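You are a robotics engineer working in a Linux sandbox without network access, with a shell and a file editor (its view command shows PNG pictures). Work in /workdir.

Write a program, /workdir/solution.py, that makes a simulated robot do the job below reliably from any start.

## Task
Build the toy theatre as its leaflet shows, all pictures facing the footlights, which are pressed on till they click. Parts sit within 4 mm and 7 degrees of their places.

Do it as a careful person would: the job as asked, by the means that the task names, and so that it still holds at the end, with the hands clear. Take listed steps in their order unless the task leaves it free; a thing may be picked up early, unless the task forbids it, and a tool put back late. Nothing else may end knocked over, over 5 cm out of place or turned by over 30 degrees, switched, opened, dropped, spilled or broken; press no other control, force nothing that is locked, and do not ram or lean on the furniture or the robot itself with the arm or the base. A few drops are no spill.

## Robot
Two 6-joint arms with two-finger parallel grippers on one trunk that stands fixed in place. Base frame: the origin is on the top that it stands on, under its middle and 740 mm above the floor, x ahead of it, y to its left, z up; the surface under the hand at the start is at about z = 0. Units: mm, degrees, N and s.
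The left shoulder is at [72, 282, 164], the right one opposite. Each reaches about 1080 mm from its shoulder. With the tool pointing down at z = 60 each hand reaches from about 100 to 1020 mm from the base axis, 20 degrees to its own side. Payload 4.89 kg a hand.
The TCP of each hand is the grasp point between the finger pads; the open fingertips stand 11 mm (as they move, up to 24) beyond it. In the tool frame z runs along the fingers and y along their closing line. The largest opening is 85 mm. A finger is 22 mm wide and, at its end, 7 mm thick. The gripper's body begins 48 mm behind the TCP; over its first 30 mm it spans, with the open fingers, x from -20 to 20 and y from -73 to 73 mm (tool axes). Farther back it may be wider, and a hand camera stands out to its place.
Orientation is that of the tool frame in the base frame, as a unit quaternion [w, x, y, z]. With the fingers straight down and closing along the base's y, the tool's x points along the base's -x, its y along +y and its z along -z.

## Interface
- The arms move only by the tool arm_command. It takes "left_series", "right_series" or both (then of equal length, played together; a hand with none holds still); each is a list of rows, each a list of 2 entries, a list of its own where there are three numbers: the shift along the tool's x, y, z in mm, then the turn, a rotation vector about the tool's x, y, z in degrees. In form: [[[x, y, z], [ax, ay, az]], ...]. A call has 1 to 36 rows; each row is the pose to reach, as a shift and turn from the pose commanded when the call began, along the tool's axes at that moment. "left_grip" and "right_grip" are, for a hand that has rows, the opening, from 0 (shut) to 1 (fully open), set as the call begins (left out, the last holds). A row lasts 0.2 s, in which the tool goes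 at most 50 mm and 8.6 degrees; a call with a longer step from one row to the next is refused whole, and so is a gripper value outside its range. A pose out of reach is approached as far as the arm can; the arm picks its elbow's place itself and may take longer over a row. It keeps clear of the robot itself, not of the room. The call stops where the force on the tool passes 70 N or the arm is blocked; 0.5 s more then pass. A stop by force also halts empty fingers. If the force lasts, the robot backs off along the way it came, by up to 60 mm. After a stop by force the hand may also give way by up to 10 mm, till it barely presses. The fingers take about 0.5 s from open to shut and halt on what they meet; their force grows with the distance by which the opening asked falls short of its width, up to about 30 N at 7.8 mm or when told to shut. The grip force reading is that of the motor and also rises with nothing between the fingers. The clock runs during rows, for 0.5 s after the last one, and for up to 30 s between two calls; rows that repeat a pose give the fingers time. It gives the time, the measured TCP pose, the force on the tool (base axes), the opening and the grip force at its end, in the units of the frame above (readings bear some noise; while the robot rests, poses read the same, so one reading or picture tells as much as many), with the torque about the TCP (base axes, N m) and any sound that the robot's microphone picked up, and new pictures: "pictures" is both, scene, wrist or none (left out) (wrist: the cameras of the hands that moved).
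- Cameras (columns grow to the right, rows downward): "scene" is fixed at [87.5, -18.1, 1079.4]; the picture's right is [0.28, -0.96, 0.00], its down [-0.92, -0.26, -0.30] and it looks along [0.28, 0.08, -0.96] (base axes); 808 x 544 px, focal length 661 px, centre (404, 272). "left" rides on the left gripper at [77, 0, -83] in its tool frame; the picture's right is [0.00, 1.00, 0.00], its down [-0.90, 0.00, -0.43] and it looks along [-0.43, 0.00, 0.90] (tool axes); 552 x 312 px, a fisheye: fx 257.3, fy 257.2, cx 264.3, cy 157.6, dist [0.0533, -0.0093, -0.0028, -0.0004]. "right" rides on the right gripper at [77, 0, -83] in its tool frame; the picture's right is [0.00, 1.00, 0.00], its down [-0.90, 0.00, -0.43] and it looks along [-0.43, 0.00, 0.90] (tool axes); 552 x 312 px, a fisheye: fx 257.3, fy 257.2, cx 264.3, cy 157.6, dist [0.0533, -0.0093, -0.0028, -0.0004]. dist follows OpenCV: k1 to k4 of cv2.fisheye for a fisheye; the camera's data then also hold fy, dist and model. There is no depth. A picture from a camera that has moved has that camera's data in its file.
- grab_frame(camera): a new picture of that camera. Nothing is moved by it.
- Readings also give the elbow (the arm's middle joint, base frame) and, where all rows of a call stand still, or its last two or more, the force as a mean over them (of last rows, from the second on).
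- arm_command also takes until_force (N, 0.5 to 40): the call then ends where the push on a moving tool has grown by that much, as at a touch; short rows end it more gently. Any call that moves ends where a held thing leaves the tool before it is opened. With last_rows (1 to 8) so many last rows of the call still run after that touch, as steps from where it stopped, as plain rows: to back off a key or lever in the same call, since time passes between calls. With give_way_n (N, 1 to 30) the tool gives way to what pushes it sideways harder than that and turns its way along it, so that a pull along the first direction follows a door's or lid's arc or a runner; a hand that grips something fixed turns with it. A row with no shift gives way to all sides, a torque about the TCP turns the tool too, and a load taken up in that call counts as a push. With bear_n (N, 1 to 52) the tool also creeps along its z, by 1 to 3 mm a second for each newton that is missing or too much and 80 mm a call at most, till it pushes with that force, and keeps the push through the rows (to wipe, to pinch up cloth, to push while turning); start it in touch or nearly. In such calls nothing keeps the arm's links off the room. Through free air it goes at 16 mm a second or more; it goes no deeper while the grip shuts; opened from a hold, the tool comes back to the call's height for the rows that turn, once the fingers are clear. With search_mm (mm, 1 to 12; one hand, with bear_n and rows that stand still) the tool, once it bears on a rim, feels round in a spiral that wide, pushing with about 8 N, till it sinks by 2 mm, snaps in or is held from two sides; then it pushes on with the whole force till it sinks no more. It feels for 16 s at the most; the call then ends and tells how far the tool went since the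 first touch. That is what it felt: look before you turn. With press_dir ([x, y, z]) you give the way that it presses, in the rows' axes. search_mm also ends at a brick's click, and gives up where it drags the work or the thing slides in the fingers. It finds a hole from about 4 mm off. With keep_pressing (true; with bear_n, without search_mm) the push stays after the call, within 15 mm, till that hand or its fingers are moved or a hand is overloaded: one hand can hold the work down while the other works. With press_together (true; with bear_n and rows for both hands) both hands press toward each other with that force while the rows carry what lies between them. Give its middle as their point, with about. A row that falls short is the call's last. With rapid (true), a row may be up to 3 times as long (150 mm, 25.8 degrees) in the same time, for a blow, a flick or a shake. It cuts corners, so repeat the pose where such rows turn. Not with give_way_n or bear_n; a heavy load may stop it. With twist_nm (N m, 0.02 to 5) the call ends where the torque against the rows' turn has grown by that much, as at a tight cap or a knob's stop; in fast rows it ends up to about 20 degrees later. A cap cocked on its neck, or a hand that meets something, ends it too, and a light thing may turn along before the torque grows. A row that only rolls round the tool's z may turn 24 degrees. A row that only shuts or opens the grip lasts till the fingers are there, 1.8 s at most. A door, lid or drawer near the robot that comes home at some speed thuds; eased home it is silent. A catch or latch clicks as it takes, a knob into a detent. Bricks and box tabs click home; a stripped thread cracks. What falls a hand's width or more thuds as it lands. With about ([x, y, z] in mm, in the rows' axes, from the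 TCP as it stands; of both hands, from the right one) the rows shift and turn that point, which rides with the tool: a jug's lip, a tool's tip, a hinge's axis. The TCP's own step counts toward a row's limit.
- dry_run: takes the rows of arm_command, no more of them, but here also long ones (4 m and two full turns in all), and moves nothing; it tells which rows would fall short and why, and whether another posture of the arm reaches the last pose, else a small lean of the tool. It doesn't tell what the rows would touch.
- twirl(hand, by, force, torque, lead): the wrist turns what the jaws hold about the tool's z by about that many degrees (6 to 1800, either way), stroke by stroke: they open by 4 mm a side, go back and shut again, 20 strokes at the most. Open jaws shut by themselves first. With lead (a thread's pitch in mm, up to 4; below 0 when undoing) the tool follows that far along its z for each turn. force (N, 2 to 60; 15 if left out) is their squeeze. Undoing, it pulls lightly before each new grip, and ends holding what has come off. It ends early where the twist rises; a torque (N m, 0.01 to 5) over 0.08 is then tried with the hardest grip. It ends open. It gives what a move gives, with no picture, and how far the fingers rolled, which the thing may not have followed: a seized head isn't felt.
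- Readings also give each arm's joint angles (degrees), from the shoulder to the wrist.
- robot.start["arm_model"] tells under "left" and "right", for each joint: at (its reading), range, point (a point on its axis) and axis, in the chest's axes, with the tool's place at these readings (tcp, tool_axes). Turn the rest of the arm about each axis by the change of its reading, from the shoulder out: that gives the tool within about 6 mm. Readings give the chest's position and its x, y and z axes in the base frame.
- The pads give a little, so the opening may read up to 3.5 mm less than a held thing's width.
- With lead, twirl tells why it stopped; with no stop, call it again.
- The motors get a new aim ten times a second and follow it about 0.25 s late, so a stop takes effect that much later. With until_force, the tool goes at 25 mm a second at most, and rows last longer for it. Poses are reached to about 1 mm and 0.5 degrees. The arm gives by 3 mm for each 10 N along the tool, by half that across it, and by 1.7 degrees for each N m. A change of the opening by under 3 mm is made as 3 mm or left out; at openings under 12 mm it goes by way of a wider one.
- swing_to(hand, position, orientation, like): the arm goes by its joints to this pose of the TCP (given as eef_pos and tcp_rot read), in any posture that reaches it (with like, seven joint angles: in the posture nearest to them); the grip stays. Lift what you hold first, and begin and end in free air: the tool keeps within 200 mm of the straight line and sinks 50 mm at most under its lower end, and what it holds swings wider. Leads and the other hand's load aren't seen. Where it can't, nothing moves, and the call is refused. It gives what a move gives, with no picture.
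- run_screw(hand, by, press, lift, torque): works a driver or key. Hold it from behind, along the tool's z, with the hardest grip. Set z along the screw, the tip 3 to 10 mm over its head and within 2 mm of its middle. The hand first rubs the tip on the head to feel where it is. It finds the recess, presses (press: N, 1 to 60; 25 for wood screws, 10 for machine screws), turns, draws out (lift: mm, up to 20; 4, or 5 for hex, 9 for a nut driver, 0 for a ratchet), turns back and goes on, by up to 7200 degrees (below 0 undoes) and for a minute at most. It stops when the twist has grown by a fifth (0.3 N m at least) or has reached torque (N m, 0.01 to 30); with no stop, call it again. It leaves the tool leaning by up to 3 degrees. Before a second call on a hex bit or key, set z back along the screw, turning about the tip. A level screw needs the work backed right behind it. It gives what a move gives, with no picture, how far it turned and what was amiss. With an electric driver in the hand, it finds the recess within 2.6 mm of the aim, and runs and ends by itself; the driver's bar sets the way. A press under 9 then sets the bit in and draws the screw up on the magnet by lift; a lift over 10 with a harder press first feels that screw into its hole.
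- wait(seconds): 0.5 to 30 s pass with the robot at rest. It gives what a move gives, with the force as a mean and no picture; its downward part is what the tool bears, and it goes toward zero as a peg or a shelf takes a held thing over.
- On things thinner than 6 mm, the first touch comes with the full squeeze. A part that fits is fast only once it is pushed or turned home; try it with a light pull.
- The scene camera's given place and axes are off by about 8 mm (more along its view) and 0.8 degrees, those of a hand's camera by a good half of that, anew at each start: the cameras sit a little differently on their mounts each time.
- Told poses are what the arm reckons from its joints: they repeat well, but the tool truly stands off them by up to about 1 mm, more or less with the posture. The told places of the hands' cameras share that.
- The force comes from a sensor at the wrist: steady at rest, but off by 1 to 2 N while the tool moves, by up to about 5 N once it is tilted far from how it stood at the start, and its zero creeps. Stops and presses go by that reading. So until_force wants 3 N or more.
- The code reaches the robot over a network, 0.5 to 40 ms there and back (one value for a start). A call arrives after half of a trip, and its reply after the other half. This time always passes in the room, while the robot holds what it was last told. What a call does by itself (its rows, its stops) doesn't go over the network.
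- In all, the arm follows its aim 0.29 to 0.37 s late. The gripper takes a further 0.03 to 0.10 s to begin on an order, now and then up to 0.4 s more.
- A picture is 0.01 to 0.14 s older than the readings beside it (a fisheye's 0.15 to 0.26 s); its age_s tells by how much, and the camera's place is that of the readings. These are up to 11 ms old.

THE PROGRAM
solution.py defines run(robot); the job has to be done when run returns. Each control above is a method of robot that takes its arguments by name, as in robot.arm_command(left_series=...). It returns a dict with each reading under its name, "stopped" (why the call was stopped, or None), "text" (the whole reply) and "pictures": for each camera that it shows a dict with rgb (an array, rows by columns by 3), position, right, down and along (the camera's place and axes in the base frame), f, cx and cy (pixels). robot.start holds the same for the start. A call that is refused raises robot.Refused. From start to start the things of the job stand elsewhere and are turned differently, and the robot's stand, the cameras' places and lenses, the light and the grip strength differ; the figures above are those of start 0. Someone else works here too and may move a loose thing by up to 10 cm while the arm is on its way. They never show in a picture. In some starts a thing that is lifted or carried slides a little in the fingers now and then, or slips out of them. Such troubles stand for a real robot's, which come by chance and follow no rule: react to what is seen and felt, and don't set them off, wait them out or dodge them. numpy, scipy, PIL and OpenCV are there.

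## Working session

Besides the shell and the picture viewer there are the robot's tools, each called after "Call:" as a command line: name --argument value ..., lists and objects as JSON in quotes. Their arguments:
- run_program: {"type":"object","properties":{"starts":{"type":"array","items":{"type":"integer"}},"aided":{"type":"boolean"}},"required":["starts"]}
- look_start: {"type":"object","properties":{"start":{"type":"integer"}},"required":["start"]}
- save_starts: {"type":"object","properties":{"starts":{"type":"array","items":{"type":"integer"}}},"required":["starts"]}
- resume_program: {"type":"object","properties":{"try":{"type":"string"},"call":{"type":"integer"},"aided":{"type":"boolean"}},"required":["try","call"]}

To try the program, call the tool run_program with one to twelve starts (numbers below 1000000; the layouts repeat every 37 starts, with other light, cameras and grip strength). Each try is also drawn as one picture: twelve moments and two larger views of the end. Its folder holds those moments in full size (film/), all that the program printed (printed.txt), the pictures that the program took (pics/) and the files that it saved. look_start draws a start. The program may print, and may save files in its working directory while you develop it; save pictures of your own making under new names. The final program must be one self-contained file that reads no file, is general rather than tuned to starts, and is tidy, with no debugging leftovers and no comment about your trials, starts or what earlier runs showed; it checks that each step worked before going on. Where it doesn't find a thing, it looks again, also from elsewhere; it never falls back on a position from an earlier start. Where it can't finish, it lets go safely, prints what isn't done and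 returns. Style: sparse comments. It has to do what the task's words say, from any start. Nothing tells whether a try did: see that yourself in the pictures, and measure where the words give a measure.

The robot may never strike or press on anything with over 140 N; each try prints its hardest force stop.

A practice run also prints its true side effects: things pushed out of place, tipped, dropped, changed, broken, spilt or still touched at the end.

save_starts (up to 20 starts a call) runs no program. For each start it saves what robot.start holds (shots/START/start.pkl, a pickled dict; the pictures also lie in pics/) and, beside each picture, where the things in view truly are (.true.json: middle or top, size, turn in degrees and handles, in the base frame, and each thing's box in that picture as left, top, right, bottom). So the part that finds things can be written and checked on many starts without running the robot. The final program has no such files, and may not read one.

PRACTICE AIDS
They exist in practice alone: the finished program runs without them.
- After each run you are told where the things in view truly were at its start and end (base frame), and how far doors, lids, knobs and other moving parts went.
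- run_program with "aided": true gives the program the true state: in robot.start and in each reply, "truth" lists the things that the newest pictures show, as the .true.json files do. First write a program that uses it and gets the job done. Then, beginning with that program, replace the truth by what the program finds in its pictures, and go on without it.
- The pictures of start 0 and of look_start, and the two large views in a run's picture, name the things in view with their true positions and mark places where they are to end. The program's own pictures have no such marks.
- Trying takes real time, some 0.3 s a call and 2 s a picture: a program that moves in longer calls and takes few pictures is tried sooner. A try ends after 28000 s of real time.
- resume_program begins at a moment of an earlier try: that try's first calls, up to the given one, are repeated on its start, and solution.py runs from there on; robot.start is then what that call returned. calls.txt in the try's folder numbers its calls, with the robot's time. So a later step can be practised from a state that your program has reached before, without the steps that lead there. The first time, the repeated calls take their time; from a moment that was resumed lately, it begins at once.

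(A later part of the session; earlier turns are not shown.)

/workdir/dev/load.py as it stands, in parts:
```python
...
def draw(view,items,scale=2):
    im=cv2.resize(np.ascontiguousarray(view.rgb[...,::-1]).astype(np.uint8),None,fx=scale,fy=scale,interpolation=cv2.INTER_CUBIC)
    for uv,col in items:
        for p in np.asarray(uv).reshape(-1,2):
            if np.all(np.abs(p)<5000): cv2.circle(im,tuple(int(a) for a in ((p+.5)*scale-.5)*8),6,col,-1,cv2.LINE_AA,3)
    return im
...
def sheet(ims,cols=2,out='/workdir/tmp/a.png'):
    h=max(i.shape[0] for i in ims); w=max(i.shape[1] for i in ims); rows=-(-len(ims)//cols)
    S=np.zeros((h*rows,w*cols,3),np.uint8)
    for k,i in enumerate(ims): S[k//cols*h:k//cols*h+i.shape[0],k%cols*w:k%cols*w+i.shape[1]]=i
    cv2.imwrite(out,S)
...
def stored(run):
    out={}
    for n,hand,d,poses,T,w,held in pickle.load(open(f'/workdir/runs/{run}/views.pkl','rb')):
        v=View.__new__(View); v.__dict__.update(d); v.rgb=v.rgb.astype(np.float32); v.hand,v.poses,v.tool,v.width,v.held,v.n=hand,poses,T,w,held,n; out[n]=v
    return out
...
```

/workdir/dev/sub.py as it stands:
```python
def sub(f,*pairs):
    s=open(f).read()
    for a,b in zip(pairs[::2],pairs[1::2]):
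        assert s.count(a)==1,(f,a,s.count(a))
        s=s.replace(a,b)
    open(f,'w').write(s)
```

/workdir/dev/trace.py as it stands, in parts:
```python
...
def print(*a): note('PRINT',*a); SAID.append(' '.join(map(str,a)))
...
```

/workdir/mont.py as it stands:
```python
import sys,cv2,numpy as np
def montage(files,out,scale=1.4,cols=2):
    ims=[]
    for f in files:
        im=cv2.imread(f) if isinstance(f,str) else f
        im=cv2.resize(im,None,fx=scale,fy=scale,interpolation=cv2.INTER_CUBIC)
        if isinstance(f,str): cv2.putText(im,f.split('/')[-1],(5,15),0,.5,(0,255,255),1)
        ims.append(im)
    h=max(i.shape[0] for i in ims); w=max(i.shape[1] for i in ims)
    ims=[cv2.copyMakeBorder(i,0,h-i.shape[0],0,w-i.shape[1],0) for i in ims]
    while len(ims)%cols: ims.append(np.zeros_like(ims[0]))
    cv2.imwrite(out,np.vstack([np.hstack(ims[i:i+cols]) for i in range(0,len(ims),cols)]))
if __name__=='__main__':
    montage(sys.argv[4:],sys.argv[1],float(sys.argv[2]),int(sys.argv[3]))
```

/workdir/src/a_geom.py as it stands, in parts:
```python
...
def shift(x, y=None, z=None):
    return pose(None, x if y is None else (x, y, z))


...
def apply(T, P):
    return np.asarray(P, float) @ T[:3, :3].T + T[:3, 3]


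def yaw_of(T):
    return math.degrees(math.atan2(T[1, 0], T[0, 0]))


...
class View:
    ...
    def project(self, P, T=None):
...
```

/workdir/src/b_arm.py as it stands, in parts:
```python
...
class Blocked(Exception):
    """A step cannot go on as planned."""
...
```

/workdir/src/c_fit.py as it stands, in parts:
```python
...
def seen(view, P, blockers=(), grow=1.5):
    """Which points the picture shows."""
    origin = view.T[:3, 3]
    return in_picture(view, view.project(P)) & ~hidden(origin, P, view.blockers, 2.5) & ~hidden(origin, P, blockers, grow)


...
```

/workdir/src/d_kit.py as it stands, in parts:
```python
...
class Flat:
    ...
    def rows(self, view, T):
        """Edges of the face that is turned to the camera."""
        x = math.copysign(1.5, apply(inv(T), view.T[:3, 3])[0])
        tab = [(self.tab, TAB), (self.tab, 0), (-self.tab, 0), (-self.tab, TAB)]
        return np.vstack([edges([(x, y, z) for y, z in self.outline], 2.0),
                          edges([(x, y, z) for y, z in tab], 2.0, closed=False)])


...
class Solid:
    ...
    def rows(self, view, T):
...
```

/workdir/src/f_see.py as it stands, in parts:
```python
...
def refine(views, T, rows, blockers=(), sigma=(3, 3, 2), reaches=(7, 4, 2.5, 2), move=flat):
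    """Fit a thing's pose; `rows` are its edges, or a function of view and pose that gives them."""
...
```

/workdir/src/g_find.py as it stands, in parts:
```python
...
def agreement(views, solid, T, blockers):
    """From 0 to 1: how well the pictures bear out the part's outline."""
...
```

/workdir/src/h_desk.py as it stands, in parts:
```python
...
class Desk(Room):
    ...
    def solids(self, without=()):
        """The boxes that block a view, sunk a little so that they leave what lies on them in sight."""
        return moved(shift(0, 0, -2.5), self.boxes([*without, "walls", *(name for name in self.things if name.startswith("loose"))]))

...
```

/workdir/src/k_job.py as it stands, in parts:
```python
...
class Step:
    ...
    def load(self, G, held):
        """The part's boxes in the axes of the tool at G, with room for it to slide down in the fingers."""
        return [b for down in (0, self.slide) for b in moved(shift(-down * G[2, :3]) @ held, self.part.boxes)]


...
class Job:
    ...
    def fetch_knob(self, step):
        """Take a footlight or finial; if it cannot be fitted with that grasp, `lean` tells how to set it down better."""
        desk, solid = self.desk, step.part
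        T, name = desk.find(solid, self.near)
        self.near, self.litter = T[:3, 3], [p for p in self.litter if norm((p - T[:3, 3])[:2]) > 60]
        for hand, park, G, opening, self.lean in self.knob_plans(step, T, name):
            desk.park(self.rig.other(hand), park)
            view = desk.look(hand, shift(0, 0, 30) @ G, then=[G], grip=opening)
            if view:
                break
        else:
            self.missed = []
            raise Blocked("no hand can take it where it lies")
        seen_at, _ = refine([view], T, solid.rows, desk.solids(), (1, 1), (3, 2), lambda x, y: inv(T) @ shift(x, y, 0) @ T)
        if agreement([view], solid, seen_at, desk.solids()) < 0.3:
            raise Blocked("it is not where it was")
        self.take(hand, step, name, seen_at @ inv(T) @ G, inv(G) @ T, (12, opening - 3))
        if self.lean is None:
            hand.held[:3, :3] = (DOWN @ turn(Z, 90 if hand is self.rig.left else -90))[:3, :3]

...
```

Call:
run_program --starts '[25,27,29,17,30,32,34,35]'

```text
start 25: the program ran to its end; ended at 895 s after 475 calls; force stops 0; side effects: none; picture: runs/026_start25/film.png
truly, at the start (base frame, mm): theatre stage middle [323.0, 37.0, 14.0], turned -94.0 degrees; waves panel middle [291.0, 279.0, 27.0], turned -90.0 degrees; sailing boat figure middle [396.0, -285.0, 44.0], turned -90.0 degrees; whale figure middle [396.0, -186.0, 37.0], turned -90.0 degrees; lighthouse figure middle [466.0, -225.0, 58.0], turned -90.0 degrees; houses panel middle [361.0, 279.0, 41.0], turned -90.0 degrees; fir tree figure middle [466.0, -295.0, 59.0], turned -90.0 degrees; clock tower figure middle [465.0, -155.0, 60.0], turned -90.0 degrees; hills panel middle [431.0, 279.0, 54.0], turned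 -90.0 degrees; sky panel middle [503.0, 279.0, 68.0], turned -90.0 degrees; pillar middle [397.0, -380.0, 77.0], turned -90.0 degrees; finial middle [202.0, 278.0, 16.0], turned -178.0 degrees; pillar middle [467.0, -380.0, 77.0], turned -90.0 degrees; finial middle [399.0, 491.0, 25.0], turned -161.0 degrees; theatre header middle [298.0, -210.0, 30.0], turned 73.0 degrees; footlight middle [265.0, 344.0, 18.0], turned -144.0 degrees
truly, at the end (base frame, mm): theatre stage middle [322.0, 37.0, 14.0], turned -94.0 degrees; waves panel middle [271.0, 40.0, 25.0], turned -94.0 degrees; sailing boat figure middle [295.0, 78.0, 42.0], turned -94.0 degrees; whale figure middle [291.0, 13.0, 35.0], turned -95.0 degrees; lighthouse figure middle [309.0, -27.0, 56.0], turned -94.0 degrees; houses panel middle [336.0, 36.0, 39.0], turned -94.0 degrees; fir tree figure middle [363.0, 94.0, 57.0], turned -94.0 degrees; clock tower figure middle [358.0, 39.0, 58.0], turned -94.0 degrees; hills panel middle [382.0, 32.0, 52.0], turned -94.0 degrees; sky panel middle [402.0, 31.0, 66.0], turned -94.0 degrees; pillar middle [252.0, 140.0, 75.0], turned -95.0 degrees; finial middle [251.0, 140.0, 148.0], turned -77.0 degrees; pillar middle [237.0, -55.0, 75.0], turned -94.0 degrees; finial middle [237.0, -55.0, 148.0], turned 106.0 degrees; theatre header middle [244.0, 42.0, 146.0], turned -94.0 degrees; footlight middle [240.0, 3.0, 29.0], turned 108.0 degrees
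The theatre is built.

start 27: the program ran to its end; ended at 817 s after 440 calls; force stops 0; side effects: none; picture: runs/026_start27/film.png
truly, at the start (base frame, mm): theatre stage middle [289.0, 36.0, 14.0], turned -89.0 degrees; waves panel middle [241.0, 279.0, 27.0], turned -90.0 degrees; sailing boat figure middle [337.0, -292.0, 44.0], turned -84.0 degrees; whale figure middle [327.0, -193.0, 37.0], turned -84.0 degrees; lighthouse figure middle [401.0, -225.0, 58.0], turned -84.0 degrees; houses panel middle [311.0, 279.0, 41.0], turned -90.0 degrees; fir tree figure middle [408.0, -295.0, 59.0], turned -84.0 degrees; clock tower figure middle [394.0, -156.0, 60.0], turned -84.0 degrees; hills panel middle [381.0, 279.0, 54.0], turned -90.0 degrees; sky panel middle [453.0, 279.0, 68.0], turned -90.0 degrees; pillar middle [347.0, -387.0, 77.0], turned -84.0 degrees; finial middle [210.0, 354.0, 25.0], turned -18.0 degrees; pillar middle [417.0, -380.0, 77.0], turned -84.0 degrees; finial middle [432.0, 96.0, 16.0], turned 158.0 degrees; theatre header middle [134.0, -176.0, 28.0], turned -4.0 degrees; footlight middle [283.0, 385.0, 18.0], turned -148.0 degrees
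truly, at the end (base frame, mm): theatre stage middle [289.0, 37.0, 14.0], turned -89.0 degrees; waves panel middle [237.0, 37.0, 25.0], turned -89.0 degrees; sailing boat figure middle [258.0, 76.0, 42.0], turned -89.0 degrees; whale figure middle [259.0, 10.0, 35.0], turned -89.0 degrees; lighthouse figure middle [282.0, -27.0, 56.0], turned -89.0 degrees; houses panel middle [303.0, 38.0, 39.0], turned -89.0 degrees; fir tree figure middle [326.0, 97.0, 57.0], turned -89.0 degrees; clock tower figure middle [327.0, 43.0, 58.0], turned -89.0 degrees; hills panel middle [349.0, 38.0, 52.0], turned -89.0 degrees; sky panel middle [369.0, 38.0, 66.0], turned -89.0 degrees; pillar middle [209.0, 134.0, 75.0], turned -89.0 degrees; finial middle [209.0, 354.0, 25.0], turned -18.0 degrees; pillar middle [212.0, -62.0, 75.0], turned -89.0 degrees; finial middle [432.0, 96.0, 16.0], turned 158.0 degrees; theatre header middle [211.0, 36.0, 146.0], turned -89.0 degrees; footlight middle [208.0, 76.0, 29.0], turned 167.0 degrees
1: it is not where it was | finial 1: it is not where it was | finial 1: it is not where it was | Stopped: it is not where it was. Not done: finial 1, finial 2.

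start 29: the program ran to its end; ended at 931 s after 510 calls; force stops 0; side effects: none; picture: runs/026_start29/film.png
truly, at the start (base frame, mm): theatre stage middle [291.0, 134.0, 14.0], turned -99.0 degrees; waves panel middle [238.0, 375.0, 27.0], turned -90.0 degrees; sailing boat figure middle [353.0, -199.0, 44.0], turned -89.0 degrees; whale figure middle [350.0, -100.0, 37.0], turned -89.0 degrees; lighthouse figure middle [421.0, -138.0, 58.0], turned -89.0 degrees; houses panel middle [308.0, 375.0, 41.0], turned -90.0 degrees; fir tree figure middle [423.0, -208.0, 59.0], turned -89.0 degrees; clock tower figure middle [419.0, -68.0, 60.0], turned -89.0 degrees; hills panel middle [378.0, 376.0, 54.0], turned -90.0 degrees; sky panel middle [450.0, 376.0, 68.0], turned -90.0 degrees; pillar middle [355.0, -294.0, 77.0], turned -89.0 degrees; finial middle [424.0, 624.0, 16.0], turned -163.0 degrees; pillar middle [425.0, -292.0, 77.0], turned -89.0 degrees; finial middle [216.0, 547.0, 25.0], turned 155.0 degrees; theatre header middle [251.0, -218.0, 30.0], turned 99.0 degrees; footlight middle [214.0, 411.0, 18.0], turned -175.0 degrees
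truly, at the end (base frame, mm): theatre stage middle [300.0, 136.0, 14.0], turned -99.0 degrees; waves panel middle [248.0, 144.0, 25.0], turned -99.0 degrees; sailing boat figure middle [278.0, 180.0, 42.0], turned -99.0 degrees; whale figure middle [267.0, 115.0, 35.0], turned -99.0 degrees; lighthouse figure middle [282.0, 74.0, 56.0], turned -99.0 degrees; houses panel middle [315.0, 134.0, 39.0], turned -99.0 degrees; fir tree figure middle [345.0, 190.0, 57.0], turned -99.0 degrees; clock tower figure middle [336.0, 135.0, 58.0], turned -99.0 degrees; hills panel middle [359.0, 127.0, 52.0], turned -99.0 degrees; sky panel middle [379.0, 124.0, 66.0], turned -99.0 degrees; pillar middle [238.0, 245.0, 75.0], turned -99.0 degrees; finial middle [238.0, 245.0, 148.0], turned 98.0 degrees; pillar middle [208.0, 51.0, 75.0], turned -99.0 degrees; finial middle [208.0, 52.0, 148.0], turned 56.0 degrees; theatre header middle [222.0, 148.0, 146.0], turned -99.0 degrees; footlight middle [227.0, 188.0, 29.0], turned 102.0 degrees
The theatre is built.

start 17: the program ran to its end; ended at 1240 s after 625 calls; force stops 0; side effects: none; picture: runs/026_start17/film.png
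truly, at the start (base frame, mm): theatre stage middle [361.0, 35.0, 14.0], turned -89.0 degrees; waves panel middle [291.0, 279.0, 27.0], turned -90.0 degrees; sailing boat figure middle [391.0, -286.0, 44.0], turned -93.0 degrees; whale figure middle [396.0, -187.0, 37.0], turned -93.0 degrees; lighthouse figure middle [464.0, -230.0, 58.0], turned -93.0 degrees; houses panel middle [361.0, 279.0, 41.0], turned -90.0 degrees; fir tree figure middle [461.0, -300.0, 59.0], turned -93.0 degrees; clock tower figure middle [467.0, -160.0, 60.0], turned -93.0 degrees; hills panel middle [431.0, 279.0, 54.0], turned -90.0 degrees; sky panel middle [503.0, 279.0, 68.0], turned -90.0 degrees; pillar middle [387.0, -381.0, 77.0], turned -93.0 degrees; finial middle [218.0, 298.0, 16.0], turned -173.0 degrees; pillar middle [457.0, -385.0, 77.0], turned -93.0 degrees; finial middle [654.0, 462.0, 17.0], turned 78.0 degrees; theatre header middle [203.0, -230.0, 27.0], turned 60.0 degrees; footlight middle [193.0, 410.0, 9.0], turned 149.0 degrees
truly, at the end (base frame, mm): theatre stage middle [362.0, 37.0, 14.0], turned -89.0 degrees; waves panel middle [311.0, 36.0, 25.0], turned -89.0 degrees; sailing boat figure middle [332.0, 76.0, 42.0], turned -89.0 degrees; whale figure middle [332.0, 10.0, 35.0], turned -89.0 degrees; lighthouse figure middle [355.0, -27.0, 56.0], turned -89.0 degrees; houses panel middle [376.0, 37.0, 39.0], turned -89.0 degrees; fir tree figure middle [398.0, 97.0, 57.0], turned -89.0 degrees; clock tower figure middle [396.0, 43.0, 58.0], turned -89.0 degrees; hills panel middle [422.0, 38.0, 52.0], turned -89.0 degrees; sky panel middle [442.0, 38.0, 66.0], turned -89.0 degrees; pillar middle [283.0, 133.0, 75.0], turned -89.0 degrees; finial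 middle [283.0, 133.0, 148.0], turned -67.0 degrees; pillar middle [286.0, -62.0, 75.0], turned -89.0 degrees; finial middle [286.0, -62.0, 148.0], turned -10.0 degrees; theatre header middle [284.0, 35.0, 146.0], turned -89.0 degrees; footlight middle [282.0, 76.0, 29.0], turned -164.0 degrees
finial 2: no loose finial is in sight | The theatre is built.

start 30: the program ran to its end; ended at 815 s after 440 calls; force stops 0; side effects: none; picture: runs/026_start30/film.png
truly, at the start (base frame, mm): theatre stage middle [318.0, 41.0, 14.0], turned -90.0 degrees; waves panel middle [291.0, 279.0, 27.0], turned -90.0 degrees; sailing boat figure middle [412.0, -285.0, 44.0], turned -89.0 degrees; whale figure middle [411.0, -186.0, 37.0], turned -89.0 degrees; lighthouse figure middle [481.0, -224.0, 58.0], turned -89.0 degrees; houses panel middle [361.0, 279.0, 41.0], turned -90.0 degrees; fir tree figure middle [482.0, -294.0, 59.0], turned -89.0 degrees; clock tower figure middle [480.0, -154.0, 60.0], turned -89.0 degrees; hills panel middle [431.0, 279.0, 54.0], turned -90.0 degrees; sky panel middle [503.0, 279.0, 68.0], turned -90.0 degrees; pillar middle [414.0, -380.0, 77.0], turned -89.0 degrees; finial middle [321.0, 383.0, 25.0], turned -46.0 degrees; pillar middle [484.0, -379.0, 77.0], turned -89.0 degrees; finial middle [443.0, 511.0, 16.0], turned 146.0 degrees; theatre header middle [250.0, -335.0, 30.0], turned 29.0 degrees; footlight middle [189.0, 375.0, 9.0], turned -122.0 degrees
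truly, at the end (base frame, mm): theatre stage middle [319.0, 41.0, 14.0], turned -90.0 degrees; waves panel middle [267.0, 41.0, 25.0], turned -90.0 degrees; sailing boat figure middle [289.0, 81.0, 42.0], turned -90.0 degrees; whale figure middle [289.0, 15.0, 35.0], turned -90.0 degrees; lighthouse figure middle [310.0, -23.0, 56.0], turned -90.0 degrees; houses panel middle [333.0, 41.0, 39.0], turned -90.0 degrees; fir tree figure middle [355.0, 100.0, 57.0], turned -90.0 degrees; clock tower figure middle [355.0, 46.0, 58.0], turned -90.0 degrees; hills panel middle [379.0, 41.0, 52.0], turned -90.0 degrees; sky panel middle [399.0, 40.0, 66.0], turned -90.0 degrees; pillar middle [242.0, 139.0, 75.0], turned -90.0 degrees; finial middle [242.0, 140.0, 148.0], turned -137.0 degrees; pillar middle [240.0, -56.0, 75.0], turned -90.0 degrees; finial middle [240.0, -56.0, 148.0], turned -35.0 degrees; theatre header middle [241.0, 41.0, 146.0], turned -90.0 degrees; footlight middle [239.0, 81.0, 29.0], turned 178.0 degrees
The theatre is built.

start 32: the program ran to its end; ended at 819 s after 440 calls; force stops 0; side effects: none; picture: runs/026_start32/film.png
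truly, at the start (base frame, mm): theatre stage middle [322.0, 24.0, 14.0], turned -91.0 degrees; waves panel middle [291.0, 279.0, 27.0], turned -90.0 degrees; sailing boat figure middle [401.0, -299.0, 44.0], turned -86.0 degrees; whale figure middle [394.0, -199.0, 37.0], turned -86.0 degrees; lighthouse figure middle [467.0, -233.0, 58.0], turned -86.0 degrees; houses panel middle [361.0, 279.0, 41.0], turned -90.0 degrees; fir tree figure middle [472.0, -303.0, 59.0], turned -86.0 degrees; clock tower figure middle [461.0, -164.0, 60.0], turned -86.0 degrees; hills panel middle [431.0, 279.0, 54.0], turned -90.0 degrees; sky panel middle [503.0, 279.0, 68.0], turned -90.0 degrees; pillar middle [409.0, -393.0, 77.0], turned -86.0 degrees; finial middle [395.0, 205.0, 25.0], turned -151.0 degrees; pillar middle [479.0, -388.0, 77.0], turned -86.0 degrees; finial middle [328.0, 496.0, 25.0], turned -144.0 degrees; theatre header middle [219.0, -188.0, 29.0], turned 43.0 degrees; footlight middle [184.0, 346.0, 9.0], turned -152.0 degrees
truly, at the end (base frame, mm): theatre stage middle [325.0, 27.0, 14.0], turned -91.0 degrees; waves panel middle [274.0, 28.0, 25.0], turned -91.0 degrees; sailing boat figure middle [297.0, 67.0, 42.0], turned -91.0 degrees; whale figure middle [296.0, 1.0, 35.0], turned -91.0 degrees; lighthouse figure middle [318.0, -37.0, 56.0], turned -91.0 degrees; houses panel middle [341.0, 27.0, 39.0], turned -91.0 degrees; fir tree figure middle [361.0, 86.0, 57.0], turned -91.0 degrees; clock tower figure middle [363.0, 31.0, 58.0], turned -91.0 degrees; hills panel middle [386.0, 25.0, 52.0], turned -91.0 degrees; sky panel middle [402.0, 24.0, 66.0], turned -91.0 degrees; pillar middle [250.0, 126.0, 75.0], turned -91.0 degrees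; finial middle [250.0, 126.0, 148.0], turned -153.0 degrees; pillar middle [245.0, -69.0, 75.0], turned -92.0 degrees; finial middle [245.0, -69.0, 148.0], turned 123.0 degrees; theatre header middle [248.0, 28.0, 146.0], turned -91.0 degrees; footlight middle [244.0, -11.0, 29.0], turned -18.0 degrees
footlight 1: it is not where it was | The theatre is built.

start 34: the program ran to its end; ended at 787 s after 436 calls; force stops 0; side effects: none; picture: runs/026_start34/film.png
truly, at the start (base frame, mm): theatre stage middle [336.0, 33.0, 14.0], turned -88.0 degrees; waves panel middle [291.0, 279.0, 27.0], turned -90.0 degrees; sailing boat figure middle [404.0, -299.0, 44.0], turned -95.0 degrees; whale figure middle [412.0, -200.0, 37.0], turned -95.0 degrees; lighthouse figure middle [479.0, -245.0, 58.0], turned -95.0 degrees; houses panel middle [361.0, 279.0, 41.0], turned -90.0 degrees; fir tree figure middle [473.0, -315.0, 59.0], turned -95.0 degrees; clock tower figure middle [484.0, -175.0, 60.0], turned -95.0 degrees; hills panel middle [431.0, 279.0, 54.0], turned -90.0 degrees; sky panel middle [503.0, 279.0, 68.0], turned -90.0 degrees; pillar middle [396.0, -394.0, 77.0], turned -95.0 degrees; finial middle [455.0, 485.0, 25.0], turned -29.0 degrees; pillar middle [466.0, -400.0, 77.0], turned -95.0 degrees; finial middle [497.0, 167.0, 16.0], turned 124.0 degrees; theatre header middle [239.0, -186.0, 29.0], turned 3.0 degrees; footlight middle [328.0, 470.0, 18.0], turned 96.0 degrees
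truly, at the end (base frame, mm): theatre stage middle [337.0, 35.0, 14.0], turned -89.0 degrees; waves panel middle [284.0, 34.0, 25.0], turned -89.0 degrees; sailing boat figure middle [304.0, 75.0, 42.0], turned -89.0 degrees; whale figure middle [308.0, 8.0, 35.0], turned -89.0 degrees; lighthouse figure middle [330.0, -29.0, 56.0], turned -89.0 degrees; houses panel middle [350.0, 36.0, 39.0], turned -89.0 degrees; fir tree figure middle [372.0, 96.0, 57.0], turned -89.0 degrees; clock tower figure middle [375.0, 41.0, 58.0], turned -89.0 degrees; hills panel middle [397.0, 36.0, 52.0], turned -89.0 degrees; sky panel middle [414.0, 37.0, 66.0], turned -89.0 degrees; pillar middle [257.0, 131.0, 75.0], turned -89.0 degrees; finial middle [261.0, -64.0, 148.0], turned -118.0 degrees; pillar middle [260.0, -64.0, 75.0], turned -89.0 degrees; finial middle [257.0, 131.0, 148.0], turned 125.0 degrees; theatre header middle [259.0, 34.0, 146.0], turned -89.0 degrees; footlight middle [257.0, -6.0, 29.0], turned 9.0 degrees
finial 1: the fingers meet something on the way down | The theatre is built.

start 35: the program ran to its end; ended at 842 s after 466 calls; force stops 0; side effects: none; picture: runs/026_start35/film.png
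truly, at the start (base frame, mm): theatre stage middle [331.0, -12.0, 14.0], turned -90.0 degrees; waves panel middle [291.0, 229.0, 27.0], turned -90.0 degrees; sailing boat figure middle [407.0, -339.0, 44.0], turned -94.0 degrees; whale figure middle [413.0, -240.0, 37.0], turned -94.0 degrees; lighthouse figure middle [480.0, -284.0, 58.0], turned -94.0 degrees; houses panel middle [361.0, 229.0, 41.0], turned -90.0 degrees; fir tree figure middle [476.0, -354.0, 59.0], turned -94.0 degrees; clock tower figure middle [485.0, -214.0, 60.0], turned -94.0 degrees; hills panel middle [431.0, 229.0, 54.0], turned -90.0 degrees; sky panel middle [503.0, 229.0, 68.0], turned -90.0 degrees; pillar middle [400.0, -434.0, 77.0], turned -94.0 degrees; finial middle [279.0, 382.0, 25.0], turned -167.0 degrees; pillar middle [470.0, -439.0, 77.0], turned -94.0 degrees; finial middle [487.0, 31.0, 16.0], turned -57.0 degrees; theatre header middle [336.0, -342.0, 30.0], turned -99.0 degrees; footlight middle [210.0, 434.0, 9.0], turned -88.0 degrees
truly, at the end (base frame, mm): theatre stage middle [334.0, -11.0, 14.0], turned -89.0 degrees; waves panel middle [282.0, -12.0, 25.0], turned -89.0 degrees; sailing boat figure middle [304.0, 28.0, 42.0], turned -89.0 degrees; whale figure middle [304.0, -38.0, 35.0], turned -89.0 degrees; lighthouse figure middle [327.0, -75.0, 56.0], turned -89.0 degrees; houses panel middle [349.0, -12.0, 39.0], turned -89.0 degrees; fir tree figure middle [370.0, 49.0, 57.0], turned -89.0 degrees; clock tower figure middle [370.0, -6.0, 58.0], turned -89.0 degrees; hills panel middle [394.0, -11.0, 52.0], turned -89.0 degrees; sky panel middle [411.0, -11.0, 66.0], turned -89.0 degrees; pillar middle [255.0, 86.0, 75.0], turned -89.0 degrees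; finial middle [257.0, -111.0, 148.0], turned 162.0 degrees; pillar middle [257.0, -110.0, 75.0], turned -89.0 degrees; finial middle [255.0, 85.0, 148.0], turned 169.0 degrees; theatre header middle [256.0, -12.0, 146.0], turned -89.0 degrees; footlight middle [254.0, 28.0, 29.0], turned -42.0 degrees
The theatre is built.
```

```bash
cd /workdir; cat > dev/lg.sh <<'E'
#!/bin/bash
# lg.sh RUN_startS PATTERN N [width]: N lines of the log from the pattern on, shortened
grep -m1 -A$3 "$2" /workdir/runs/$1/calls.log | grep -v "^ \[" | sed -E "s/'(left|right)_series': '([0-9]+r) [^']*'/\1\2/; s/ M\[[^]]*\]//; s/the force on the tool changed.*/FC/; s/'press_dir[^]]*\]//; s/ t[0-9.]+ arm_//; s/'pictures': 'wrist'/P/; s/'(left|right)_grip': ([0-9.]{3,4})[0-9]*/g\2/; s/'until_force': /uf/; s/stopped in row [0-9]+ \([a-z ]*\)://; s/ F\[[^]]*, ([^],]*)\]/ F\1/" | cut -c1-${4:-140}
E
chmod +x dev/lg.sh; dev/lg.sh 026_start27 "SNAP finial 1" 42; dev/lg.sh 026_start32 "SNAP footlight 1" 22; grep -B14 "PRINT finial 1: the fingers" runs/026_start34/calls.log | cut -c1-170 | grep -v "^ \["
```

```text
# SNAP finial 1 at call 320
321 {right12r} -> [399.9, -280.0, 301.5] w16.0 F-1.3 
322 {left21r} -> [446.8, 134.1, 173.9] w14.0 F0.6 
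323 {left7r, P} -> [433.8, 95.1, 78.0] w14.0 F0.8 
324 {left8r, P} -> [433.4, 97.4, 77.3] w14.0 F0.6 
# fit_knob 2v finial [432.   96.   15.5] => [T(431.5,96.6,-0.1|y-0.0 t1) 0.85 0.59]
# coverage 2v finial => [[0.83 0.81]
# find finial => [T(431.8,96.8,-0.2|y31.3 t0) loose finial 20]
325 {left20r, g0.32, P} -> [431.6, 96.6, 55.8] w28.0 F1.1 
# refine 1v T(431.8,96.8,-0.2|y31.3 t0) => [T(431.8,96.8,-0.2|y31.3 t0) 0.00]
# agreement 1v finial => 0.00
# PRINT finial 1: it is not where it was
# > back_off
326 {left4r, uf12} -> [431.5, 96.8, 100.4] w28.0 F0.0 
327 {left22r} -> [434.1, 97.1, 79.0] w28.0 F1.2 
328 {left4r, P} -> [434.4, 97.0, 77.5] w28.0 F0.6 
329 {left8r, P} -> [432.9, 98.1, 77.7] w28.0 F0.6 
# fit_knob 2v finial [431.8  96.8  15.5] => [T(431.3,96.7,-0.2|y-0.0 t1) 0.88 0.63]
# coverage 2v finial => [[0.82 0.81]
# find finial => [T(431.5,96.8,-0.2|y24.4 t0) loose finial 21]
330 {left20r, g0.32, P} -> [431.5, 96.7, 55.1] w28.0 F0.7 
# refine 1v T(431.5,96.8,-0.2|y24.4 t0) => [T(431.5,96.8,-0.2|y24.4 t0) 0.00]
# agreement 1v finial => 0.00
# PRINT finial 1: it is not where it was
# > back_off
331 {left3r, uf12} -> [431.7, 96.8, 100.3] w28.0 F0.0 
332 {left21r} -> [433.5, 96.8, 80.8] w28.0 F0.9 
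333 {left5r, P} -> [433.8, 96.6, 77.7] w28.0 F0.7 
334 {left8r, P} -> [433.4, 98.9, 77.7] w28.0 F0.7 
# fit_knob 2v finial [431.55  96.82  15.5 ] => [T(431.6,97.1,0.0|y0.0 t1) 0.87 0.59]
# coverage 2v finial => [[0.82 0.81]
# find finial => [T(431.9,97.1,0.0|y-1.0 t0) loose finial 22]
335 {left20r, g0.32, P} -> [431.7, 97.2, 56.0] w28.0 F0.6 
# refine 1v T(431.9,97.1,0.0|y-1.0 t0) => [T(431.9,97.1,0.0|y-1.0 t0) 0.00]
# agreement 1v finial => 0.00
# PRINT finial 1: it is not where it was
# > back_off
336 {left4r, uf12} -> [431.6, 97.1, 101.0] w28.0 F0.0 
337 {left21r} -> [434.1, 96.8, 79.8] w28.0 F0.7 
338 {left5r, P} -> [434.7, 96.7, 77.1] w28.0 F0.7 
# SNAP footlight 1 at call 23
24 {left17r, P} -> [184.0, 308.1, 88.9] w85.1 F-1.0 
25 {left18r, P} -> [222.2, 346.0, 88.6] w85.1 F0.2 
# fit_knob 2v footlight [184.  346.    8.5] => [T(185.2,345.8,-0.0|y0.0 t1) 0.86 0.35]
# coverage 2v footlight => [[0.93 0.93]
# find footlight => [T(185.3,345.7,-0.0|y-10.5 t0) loose footlight 13]
DRY left hand would fall short: row 7, 8, 9, 10, 11 (row 7: the arm would meet the robot's body; short by 40.0 mm and 0.0 degrees; no clear 
DRY left hand would fall short: row 7, 8, 9, 10, 11 (row 7: the arm would meet the robot's body; short by 40.0 mm and 0.0 degrees; no clear 
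DRY left hand would fall short: row 8, 9, 10, 11, 12 (row 8: the arm would meet the robot's body; short by 40.0 mm and 0.0 degrees; no clear
# NOWAY left T(186.9,344.8,58.0|y-30.0 t160)
26 {left9r, g0.32, P} -> [187.0, 344.9, 57.8] w28.4 F0.1 
# refine 1v T(185.3,345.7,-0.0|y-10.5 t0) => [T(185.3,345.8,-0.0|y-10.5 t0) 0.00]
# agreement 1v footlight => 0.14
# PRINT footlight 1: it is not where it was
# > back_off
27 {left3r, uf12} -> [187.3, 345.4, 103.0] w28.4 F-1.1 
28 {left16r, P} -> [185.7, 308.1, 88.8] w28.4 F-0.6 
29 {left18r, P} -> [224.0, 345.9, 88.9] w28.4 F0.0 
# fit_knob 2v footlight [185.34 345.74   8.5 ] => [T(153.5,370.6,15.3|y-108.0 t139) 0.12 0.01]
# coverage 2v footlight => [[0. 0.]
# leads fo:(400,522)0.53,(614,448)0.36,(88,500)0.25,(596,348)0.20,(676,328)0.19,(614,392)0.18,(624,326)0.17 fi:(396,204)0.77,(330,494)0.67,(
315 t697.5 arm_ {'right_series': '12r [317.5, -135.4, -86.7, -0.2, -0.1, 91.0]'} -> [399.5, -280.8, 300.0] w16.0 F[1.1, -0.5, 0.0] M[0.05, 0.15, 0.0] 
316 t700.4 arm_ {'left_series': '11r [-77.6, -211.9, 222.7, 0.0, -9.5, 0.0]', 'pictures': 'wrist'} -> [495.8, 168.2, 78.3] w13.9 F[0.2, 0.0, 0.2] M[-0.02, 0.02, 0.0] 
317 t704.0 arm_ {'left_series': '14r [-2.1, 2.1, 0.6, 14.8, 0.0, 88.8]', 'pictures': 'wrist'} -> [497.8, 170.0, 78.1] w13.9 F[0.0, 0.3, 0.3] M[-0.05, -0.01, 0.0] 
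# fit_knob 2v finial [498.  168.   15.5] => [T(497.4,167.9,0.0|y0.0 t0) 0.85 0.71]
# coverage 2v finial => [[0.83 0.79]
# find finial => [T(497.3,168.0,0.0|y150.7 t0) loose finial 16]
318 t710.3 arm_ {'left_series': '21r [0.9, -0.5, 16.5, -11.4, 2.4, -157.1]', 'left_grip': 0.32941176470588235} -> [498.3, 168.7, 61.7] w27.9 F[0.5, 0.1, 0.5] M[-0.03, 0.0
319 t711.9 arm_ {'left_series': '5r [0.4, 0.2, 5.4, -0.2, -1.2, -22.5]', 'left_grip': 0.32941176470588235, 'pictures': 'wrist'} -> [497.6, 167.3, 56.2] w27.9 F[0.1, 0.2, 
# refine 1v T(497.3,168.0,0.0|y150.7 t0) => [T(496.9,167.9,0.0|y150.7 t0) 0.98]
# agreement 1v finial => 0.82
# > take left finial 1 loose finial 16 T(496.9,167.9,25.8|y-90.0 t180)
320 t712.7 arm_ {'left_series': '1r [-0.1, 0.5, -0.0, -0.0, -0.0, 0.0]'} -> [496.6, 168.0, 56.4] w27.9 F[0.4, 0.1, 0.5] M[-0.06, 0.03, -0.01] 
321 t714.7 arm_ {'left_series': '7r [0.0, -0.0, 30.1, -0.0, -0.0, 0.0]', 'until_force': 8} -> [497.3, 167.8, 32.7] w27.9 F[0.5, 0.0, 0.8] M[-0.06, 0.03, -0.01] stopped in
# PRINT finial 1: the fingers meet something on the way down
```

```bash
cd /workdir; cat > tmp/t.py <<'E'
exec(open('/workdir/dev/load.py').read())
ims=[]
for run,n,s,T in (('026_start27',324,FINIAL,shift(431.8,96.8,0)),('026_start27',325,FINIAL,shift(431.8,96.8,0)),('026_start34',317,FINIAL,shift(497,168,0)),('026_start34',319,FINIAL,shift(497,168,0))):
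    v=stored(run)[n]; rows=s.rows(v,T); ims.append(draw(v,[(v.project(apply(T,rows[:,:3])),(0,0,255))],1.5)); print(v.poses['leaflet'][:3,3],yaw_of(v.poses['leaflet']),v.poses['stage'][:3,3])
sheet(ims,2)
E
rm -f tmp/a.png; python tmp/t.py; dev/lg.sh 026_start34 "PRINT finial 1: the fingers" 22
```

```text
[501.59713505  50.4856164    0.        ] -0.07058334637992951 [288.2987092   37.07415406   0.        ]
[501.59713505  50.4856164    0.        ] -0.07058334637992951 [288.2987092   37.07415406   0.        ]
[552.73405364  39.83619552   0.        ] -0.03940255702699645 [337.31781378  35.81950124   0.        ]
[552.73405364  39.83619552   0.        ] -0.03940255702699645 [337.31781378  35.81950124   0.        ]
# PRINT finial 1: the fingers meet something on the way down
# > back_off
322 {left3r, uf12} -> [496.7, 168.0, 77.6] w27.9 F0.4 
323 {left14r, P} -> [495.0, 167.9, 77.1] w27.9 F-0.2 
324 {left14r, P} -> [497.8, 169.8, 77.5] w27.9 F0.0 
# fit_knob 2v finial [497.3  167.97  15.5 ] => [T(497.7,167.9,0.0|y-0.0 t2) 0.79 0.60]
# coverage 2v finial => [[0.83 0.79]
# find finial => [T(497.3,167.8,0.0|y-169.9 t0) loose finial 17]
325 {left4r, g0.32, P} -> [496.8, 167.7, 56.1] w27.9 F0.4 
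# refine 1v T(497.3,167.8,0.0|y-169.9 t0) => [T(496.8,167.8,0.0|y-169.9 t0) 0.85]
# agreement 1v finial => 0.75
# > take left finial 1 loose finial 17 T(496.8,167.8,25.8|y90.0 t180)
326 {left1r} -> [496.9, 167.8, 56.2] w27.9 F0.3 
327 {left7r, uf8} -> [497.1, 167.5, 26.4] w27.9 F0.4 
328 {left1r} -> [497.2, 167.6, 25.1] w27.9 F0.2 
329 {left4r, g0.0} -> [497.2, 167.6, 25.1] w16.3 F0.3 
330 {left4r} -> [496.9, 167.4, 58.8] w16.3 F0.0 
# > insert left finial 1
331 {left11r, P} -> [297.7, 132.6, 211.8] w16.3 F0.2 
# refit . stage => 0.73
332 {left3r} -> [257.5, 132.9, 211.4] w16.3 F0.4 
333 {left8r, uf10, P} -> [257.5, 132.9, 183.4] w16.3 F0.6 
```

View /workdir/tmp/a.png

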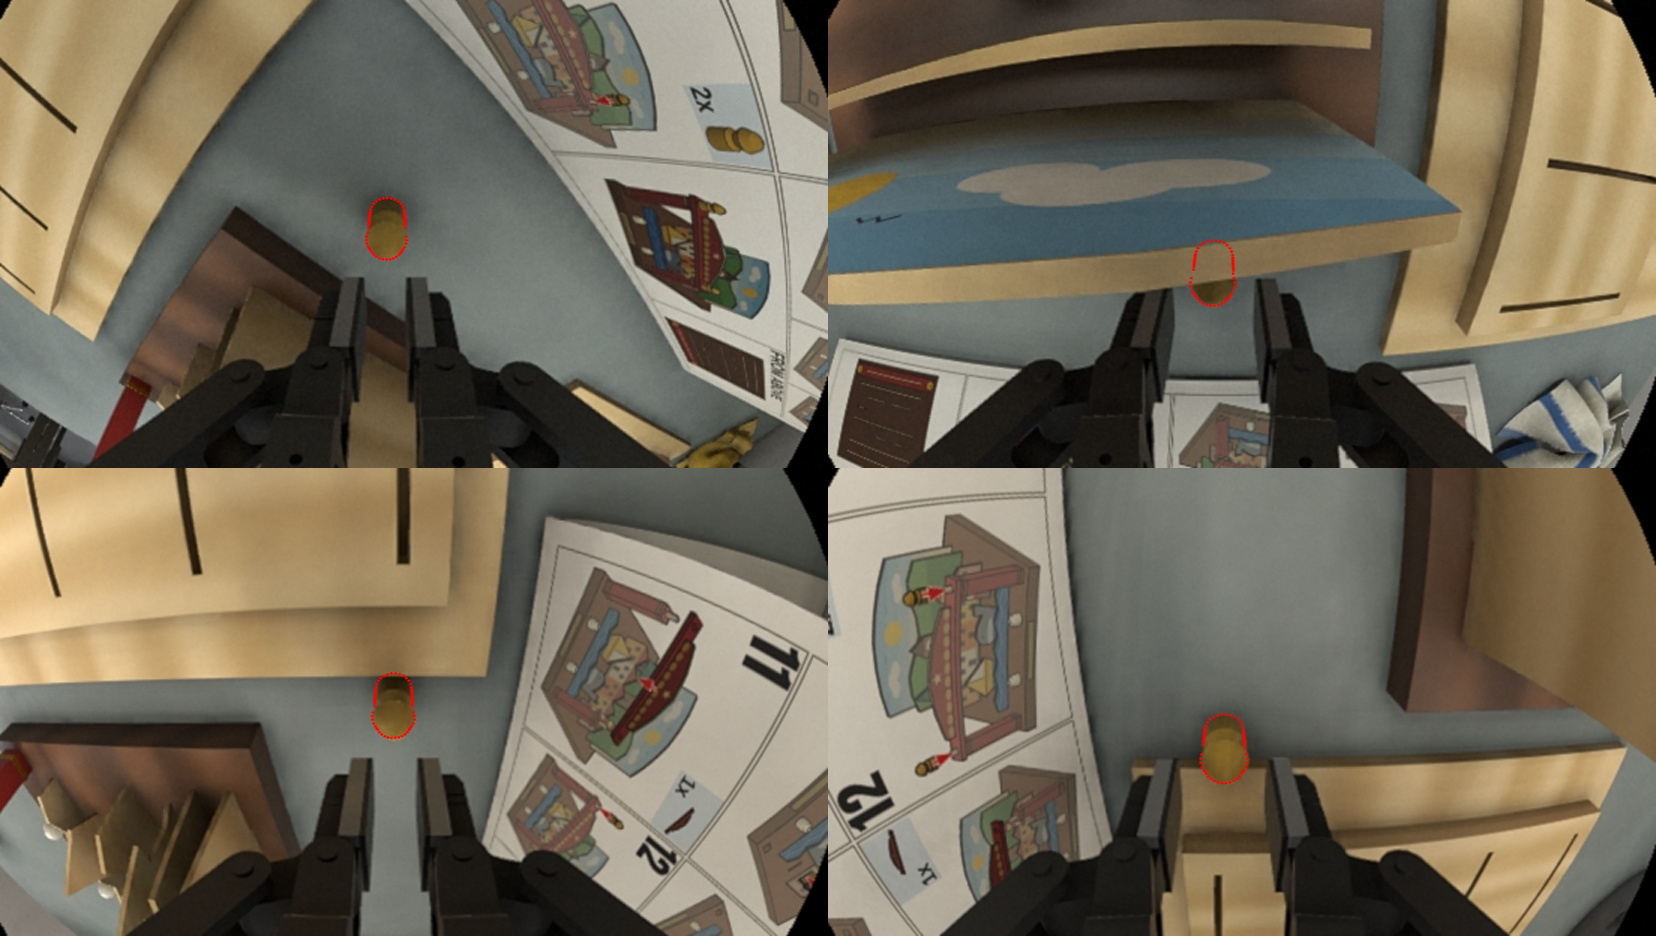

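```bash
cd /workdir; cat > tmp/e.py <<'E'
exec(open('dev/sub.py').read())
sub('src/k_job.py','''        seen_at, _ = refine([view], T, solid.rows, desk.solids(), (1, 1), (3, 2), lambda x, y: inv(T) @ shift(x, y, 0) @ T)
        if agreement([view], solid, seen_at, desk.solids()) < 0.3:
            raise Blocked("it is not where it was")
''','''        seen_at = T
        if seen(view, apply(T, solid.points), desk.solids()).mean() > 0.5:
            seen_at, _ = refine([view], T, solid.rows, desk.solids(), (1, 1), (3, 2), lambda x, y: inv(T) @ shift(x, y, 0) @ T)
            if agreement([view], solid, seen_at, desk.solids()) < 0.3:
                self.missed.append(G)
                raise Blocked("it is not where it was")
''')
E
python tmp/e.py; grep -h "PRINT" runs/0{18,19,20,21,23,25,26}_start*/calls.log | grep -v "in place\|built" | sed -E 's/(footlight|finial|pillar) [12]/\1/; s/Not done.*//' | sort | uniq -c | sort -rn; grep -l "slipped" runs/*/calls.log; ls runs | grep -c "^01[89]\|^02"
```

```text
     13 # PRINT finial: the fingers meet something on the way down
     10 # PRINT waves: it is no longer in its rack
     10 # PRINT fir tree: it is no longer in its rack
      7 # PRINT header: the right hand finds no clear way
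      7 # PRINT footlight: no hand can take it where it lies
      7 # PRINT finial: it is not where it was
      6 # PRINT waves: no hand can take it from its rack
      6 # PRINT sky: the panels does not stay put
      6 # PRINT fir tree: it does not go home
      6 # PRINT finial: the stage cannot be found again
      6 # PRINT boat: the stage cannot be found again
      5 # PRINT sky: it is no longer in its rack
      5 # PRINT Stopped: it is no longer in its rack. 
      3 # PRINT header: it does not go home
      3 # PRINT Stopped: the fingers meet something on the way down. 
      2 # PRINT waves: it has slipped out of the left hand
      2 # PRINT sky: the hand meets something on its way
      2 # PRINT fir tree: it does not show in its place
      2 # PRINT finial: no loose finial is in sight
      2 # PRINT Stopped: the stage cannot be found again. 
      1 # PRINT sky: it has slipped out of the left hand
      1 # PRINT header: no loose header is in sight
      1 # PRINT header: it does not show in its place
      1 # PRINT footlight: the fingers meet something on the way down
      1 # PRINT footlight: the fingers do not close on it
      1 # PRINT footlight: it is not where it was
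      1 # PRINT footlight: it has slipped out of the left hand
      1 # PRINT footlight: it does not go home
      1 # PRINT finial: it has slipped out of the left hand
      1 # PRINT Stopped: the right camera does not make out the stage. 
      1 # PRINT Stopped: the panels does not stay put. 
      1 # PRINT Stopped: the cloth is not where it was. 
      1 # PRINT Stopped: no hand can take it from its rack. 
      1 # PRINT Stopped: it will not stand upright. 
      1 # PRINT Stopped: it is not where it was. 
      1 # PRINT Stopped: it does not go home. 
runs/018_start26/calls.log
runs/018_start7/calls.log
runs/020_start10/calls.log
runs/020_start11/calls.log
runs/020_start19/calls.log
47
```

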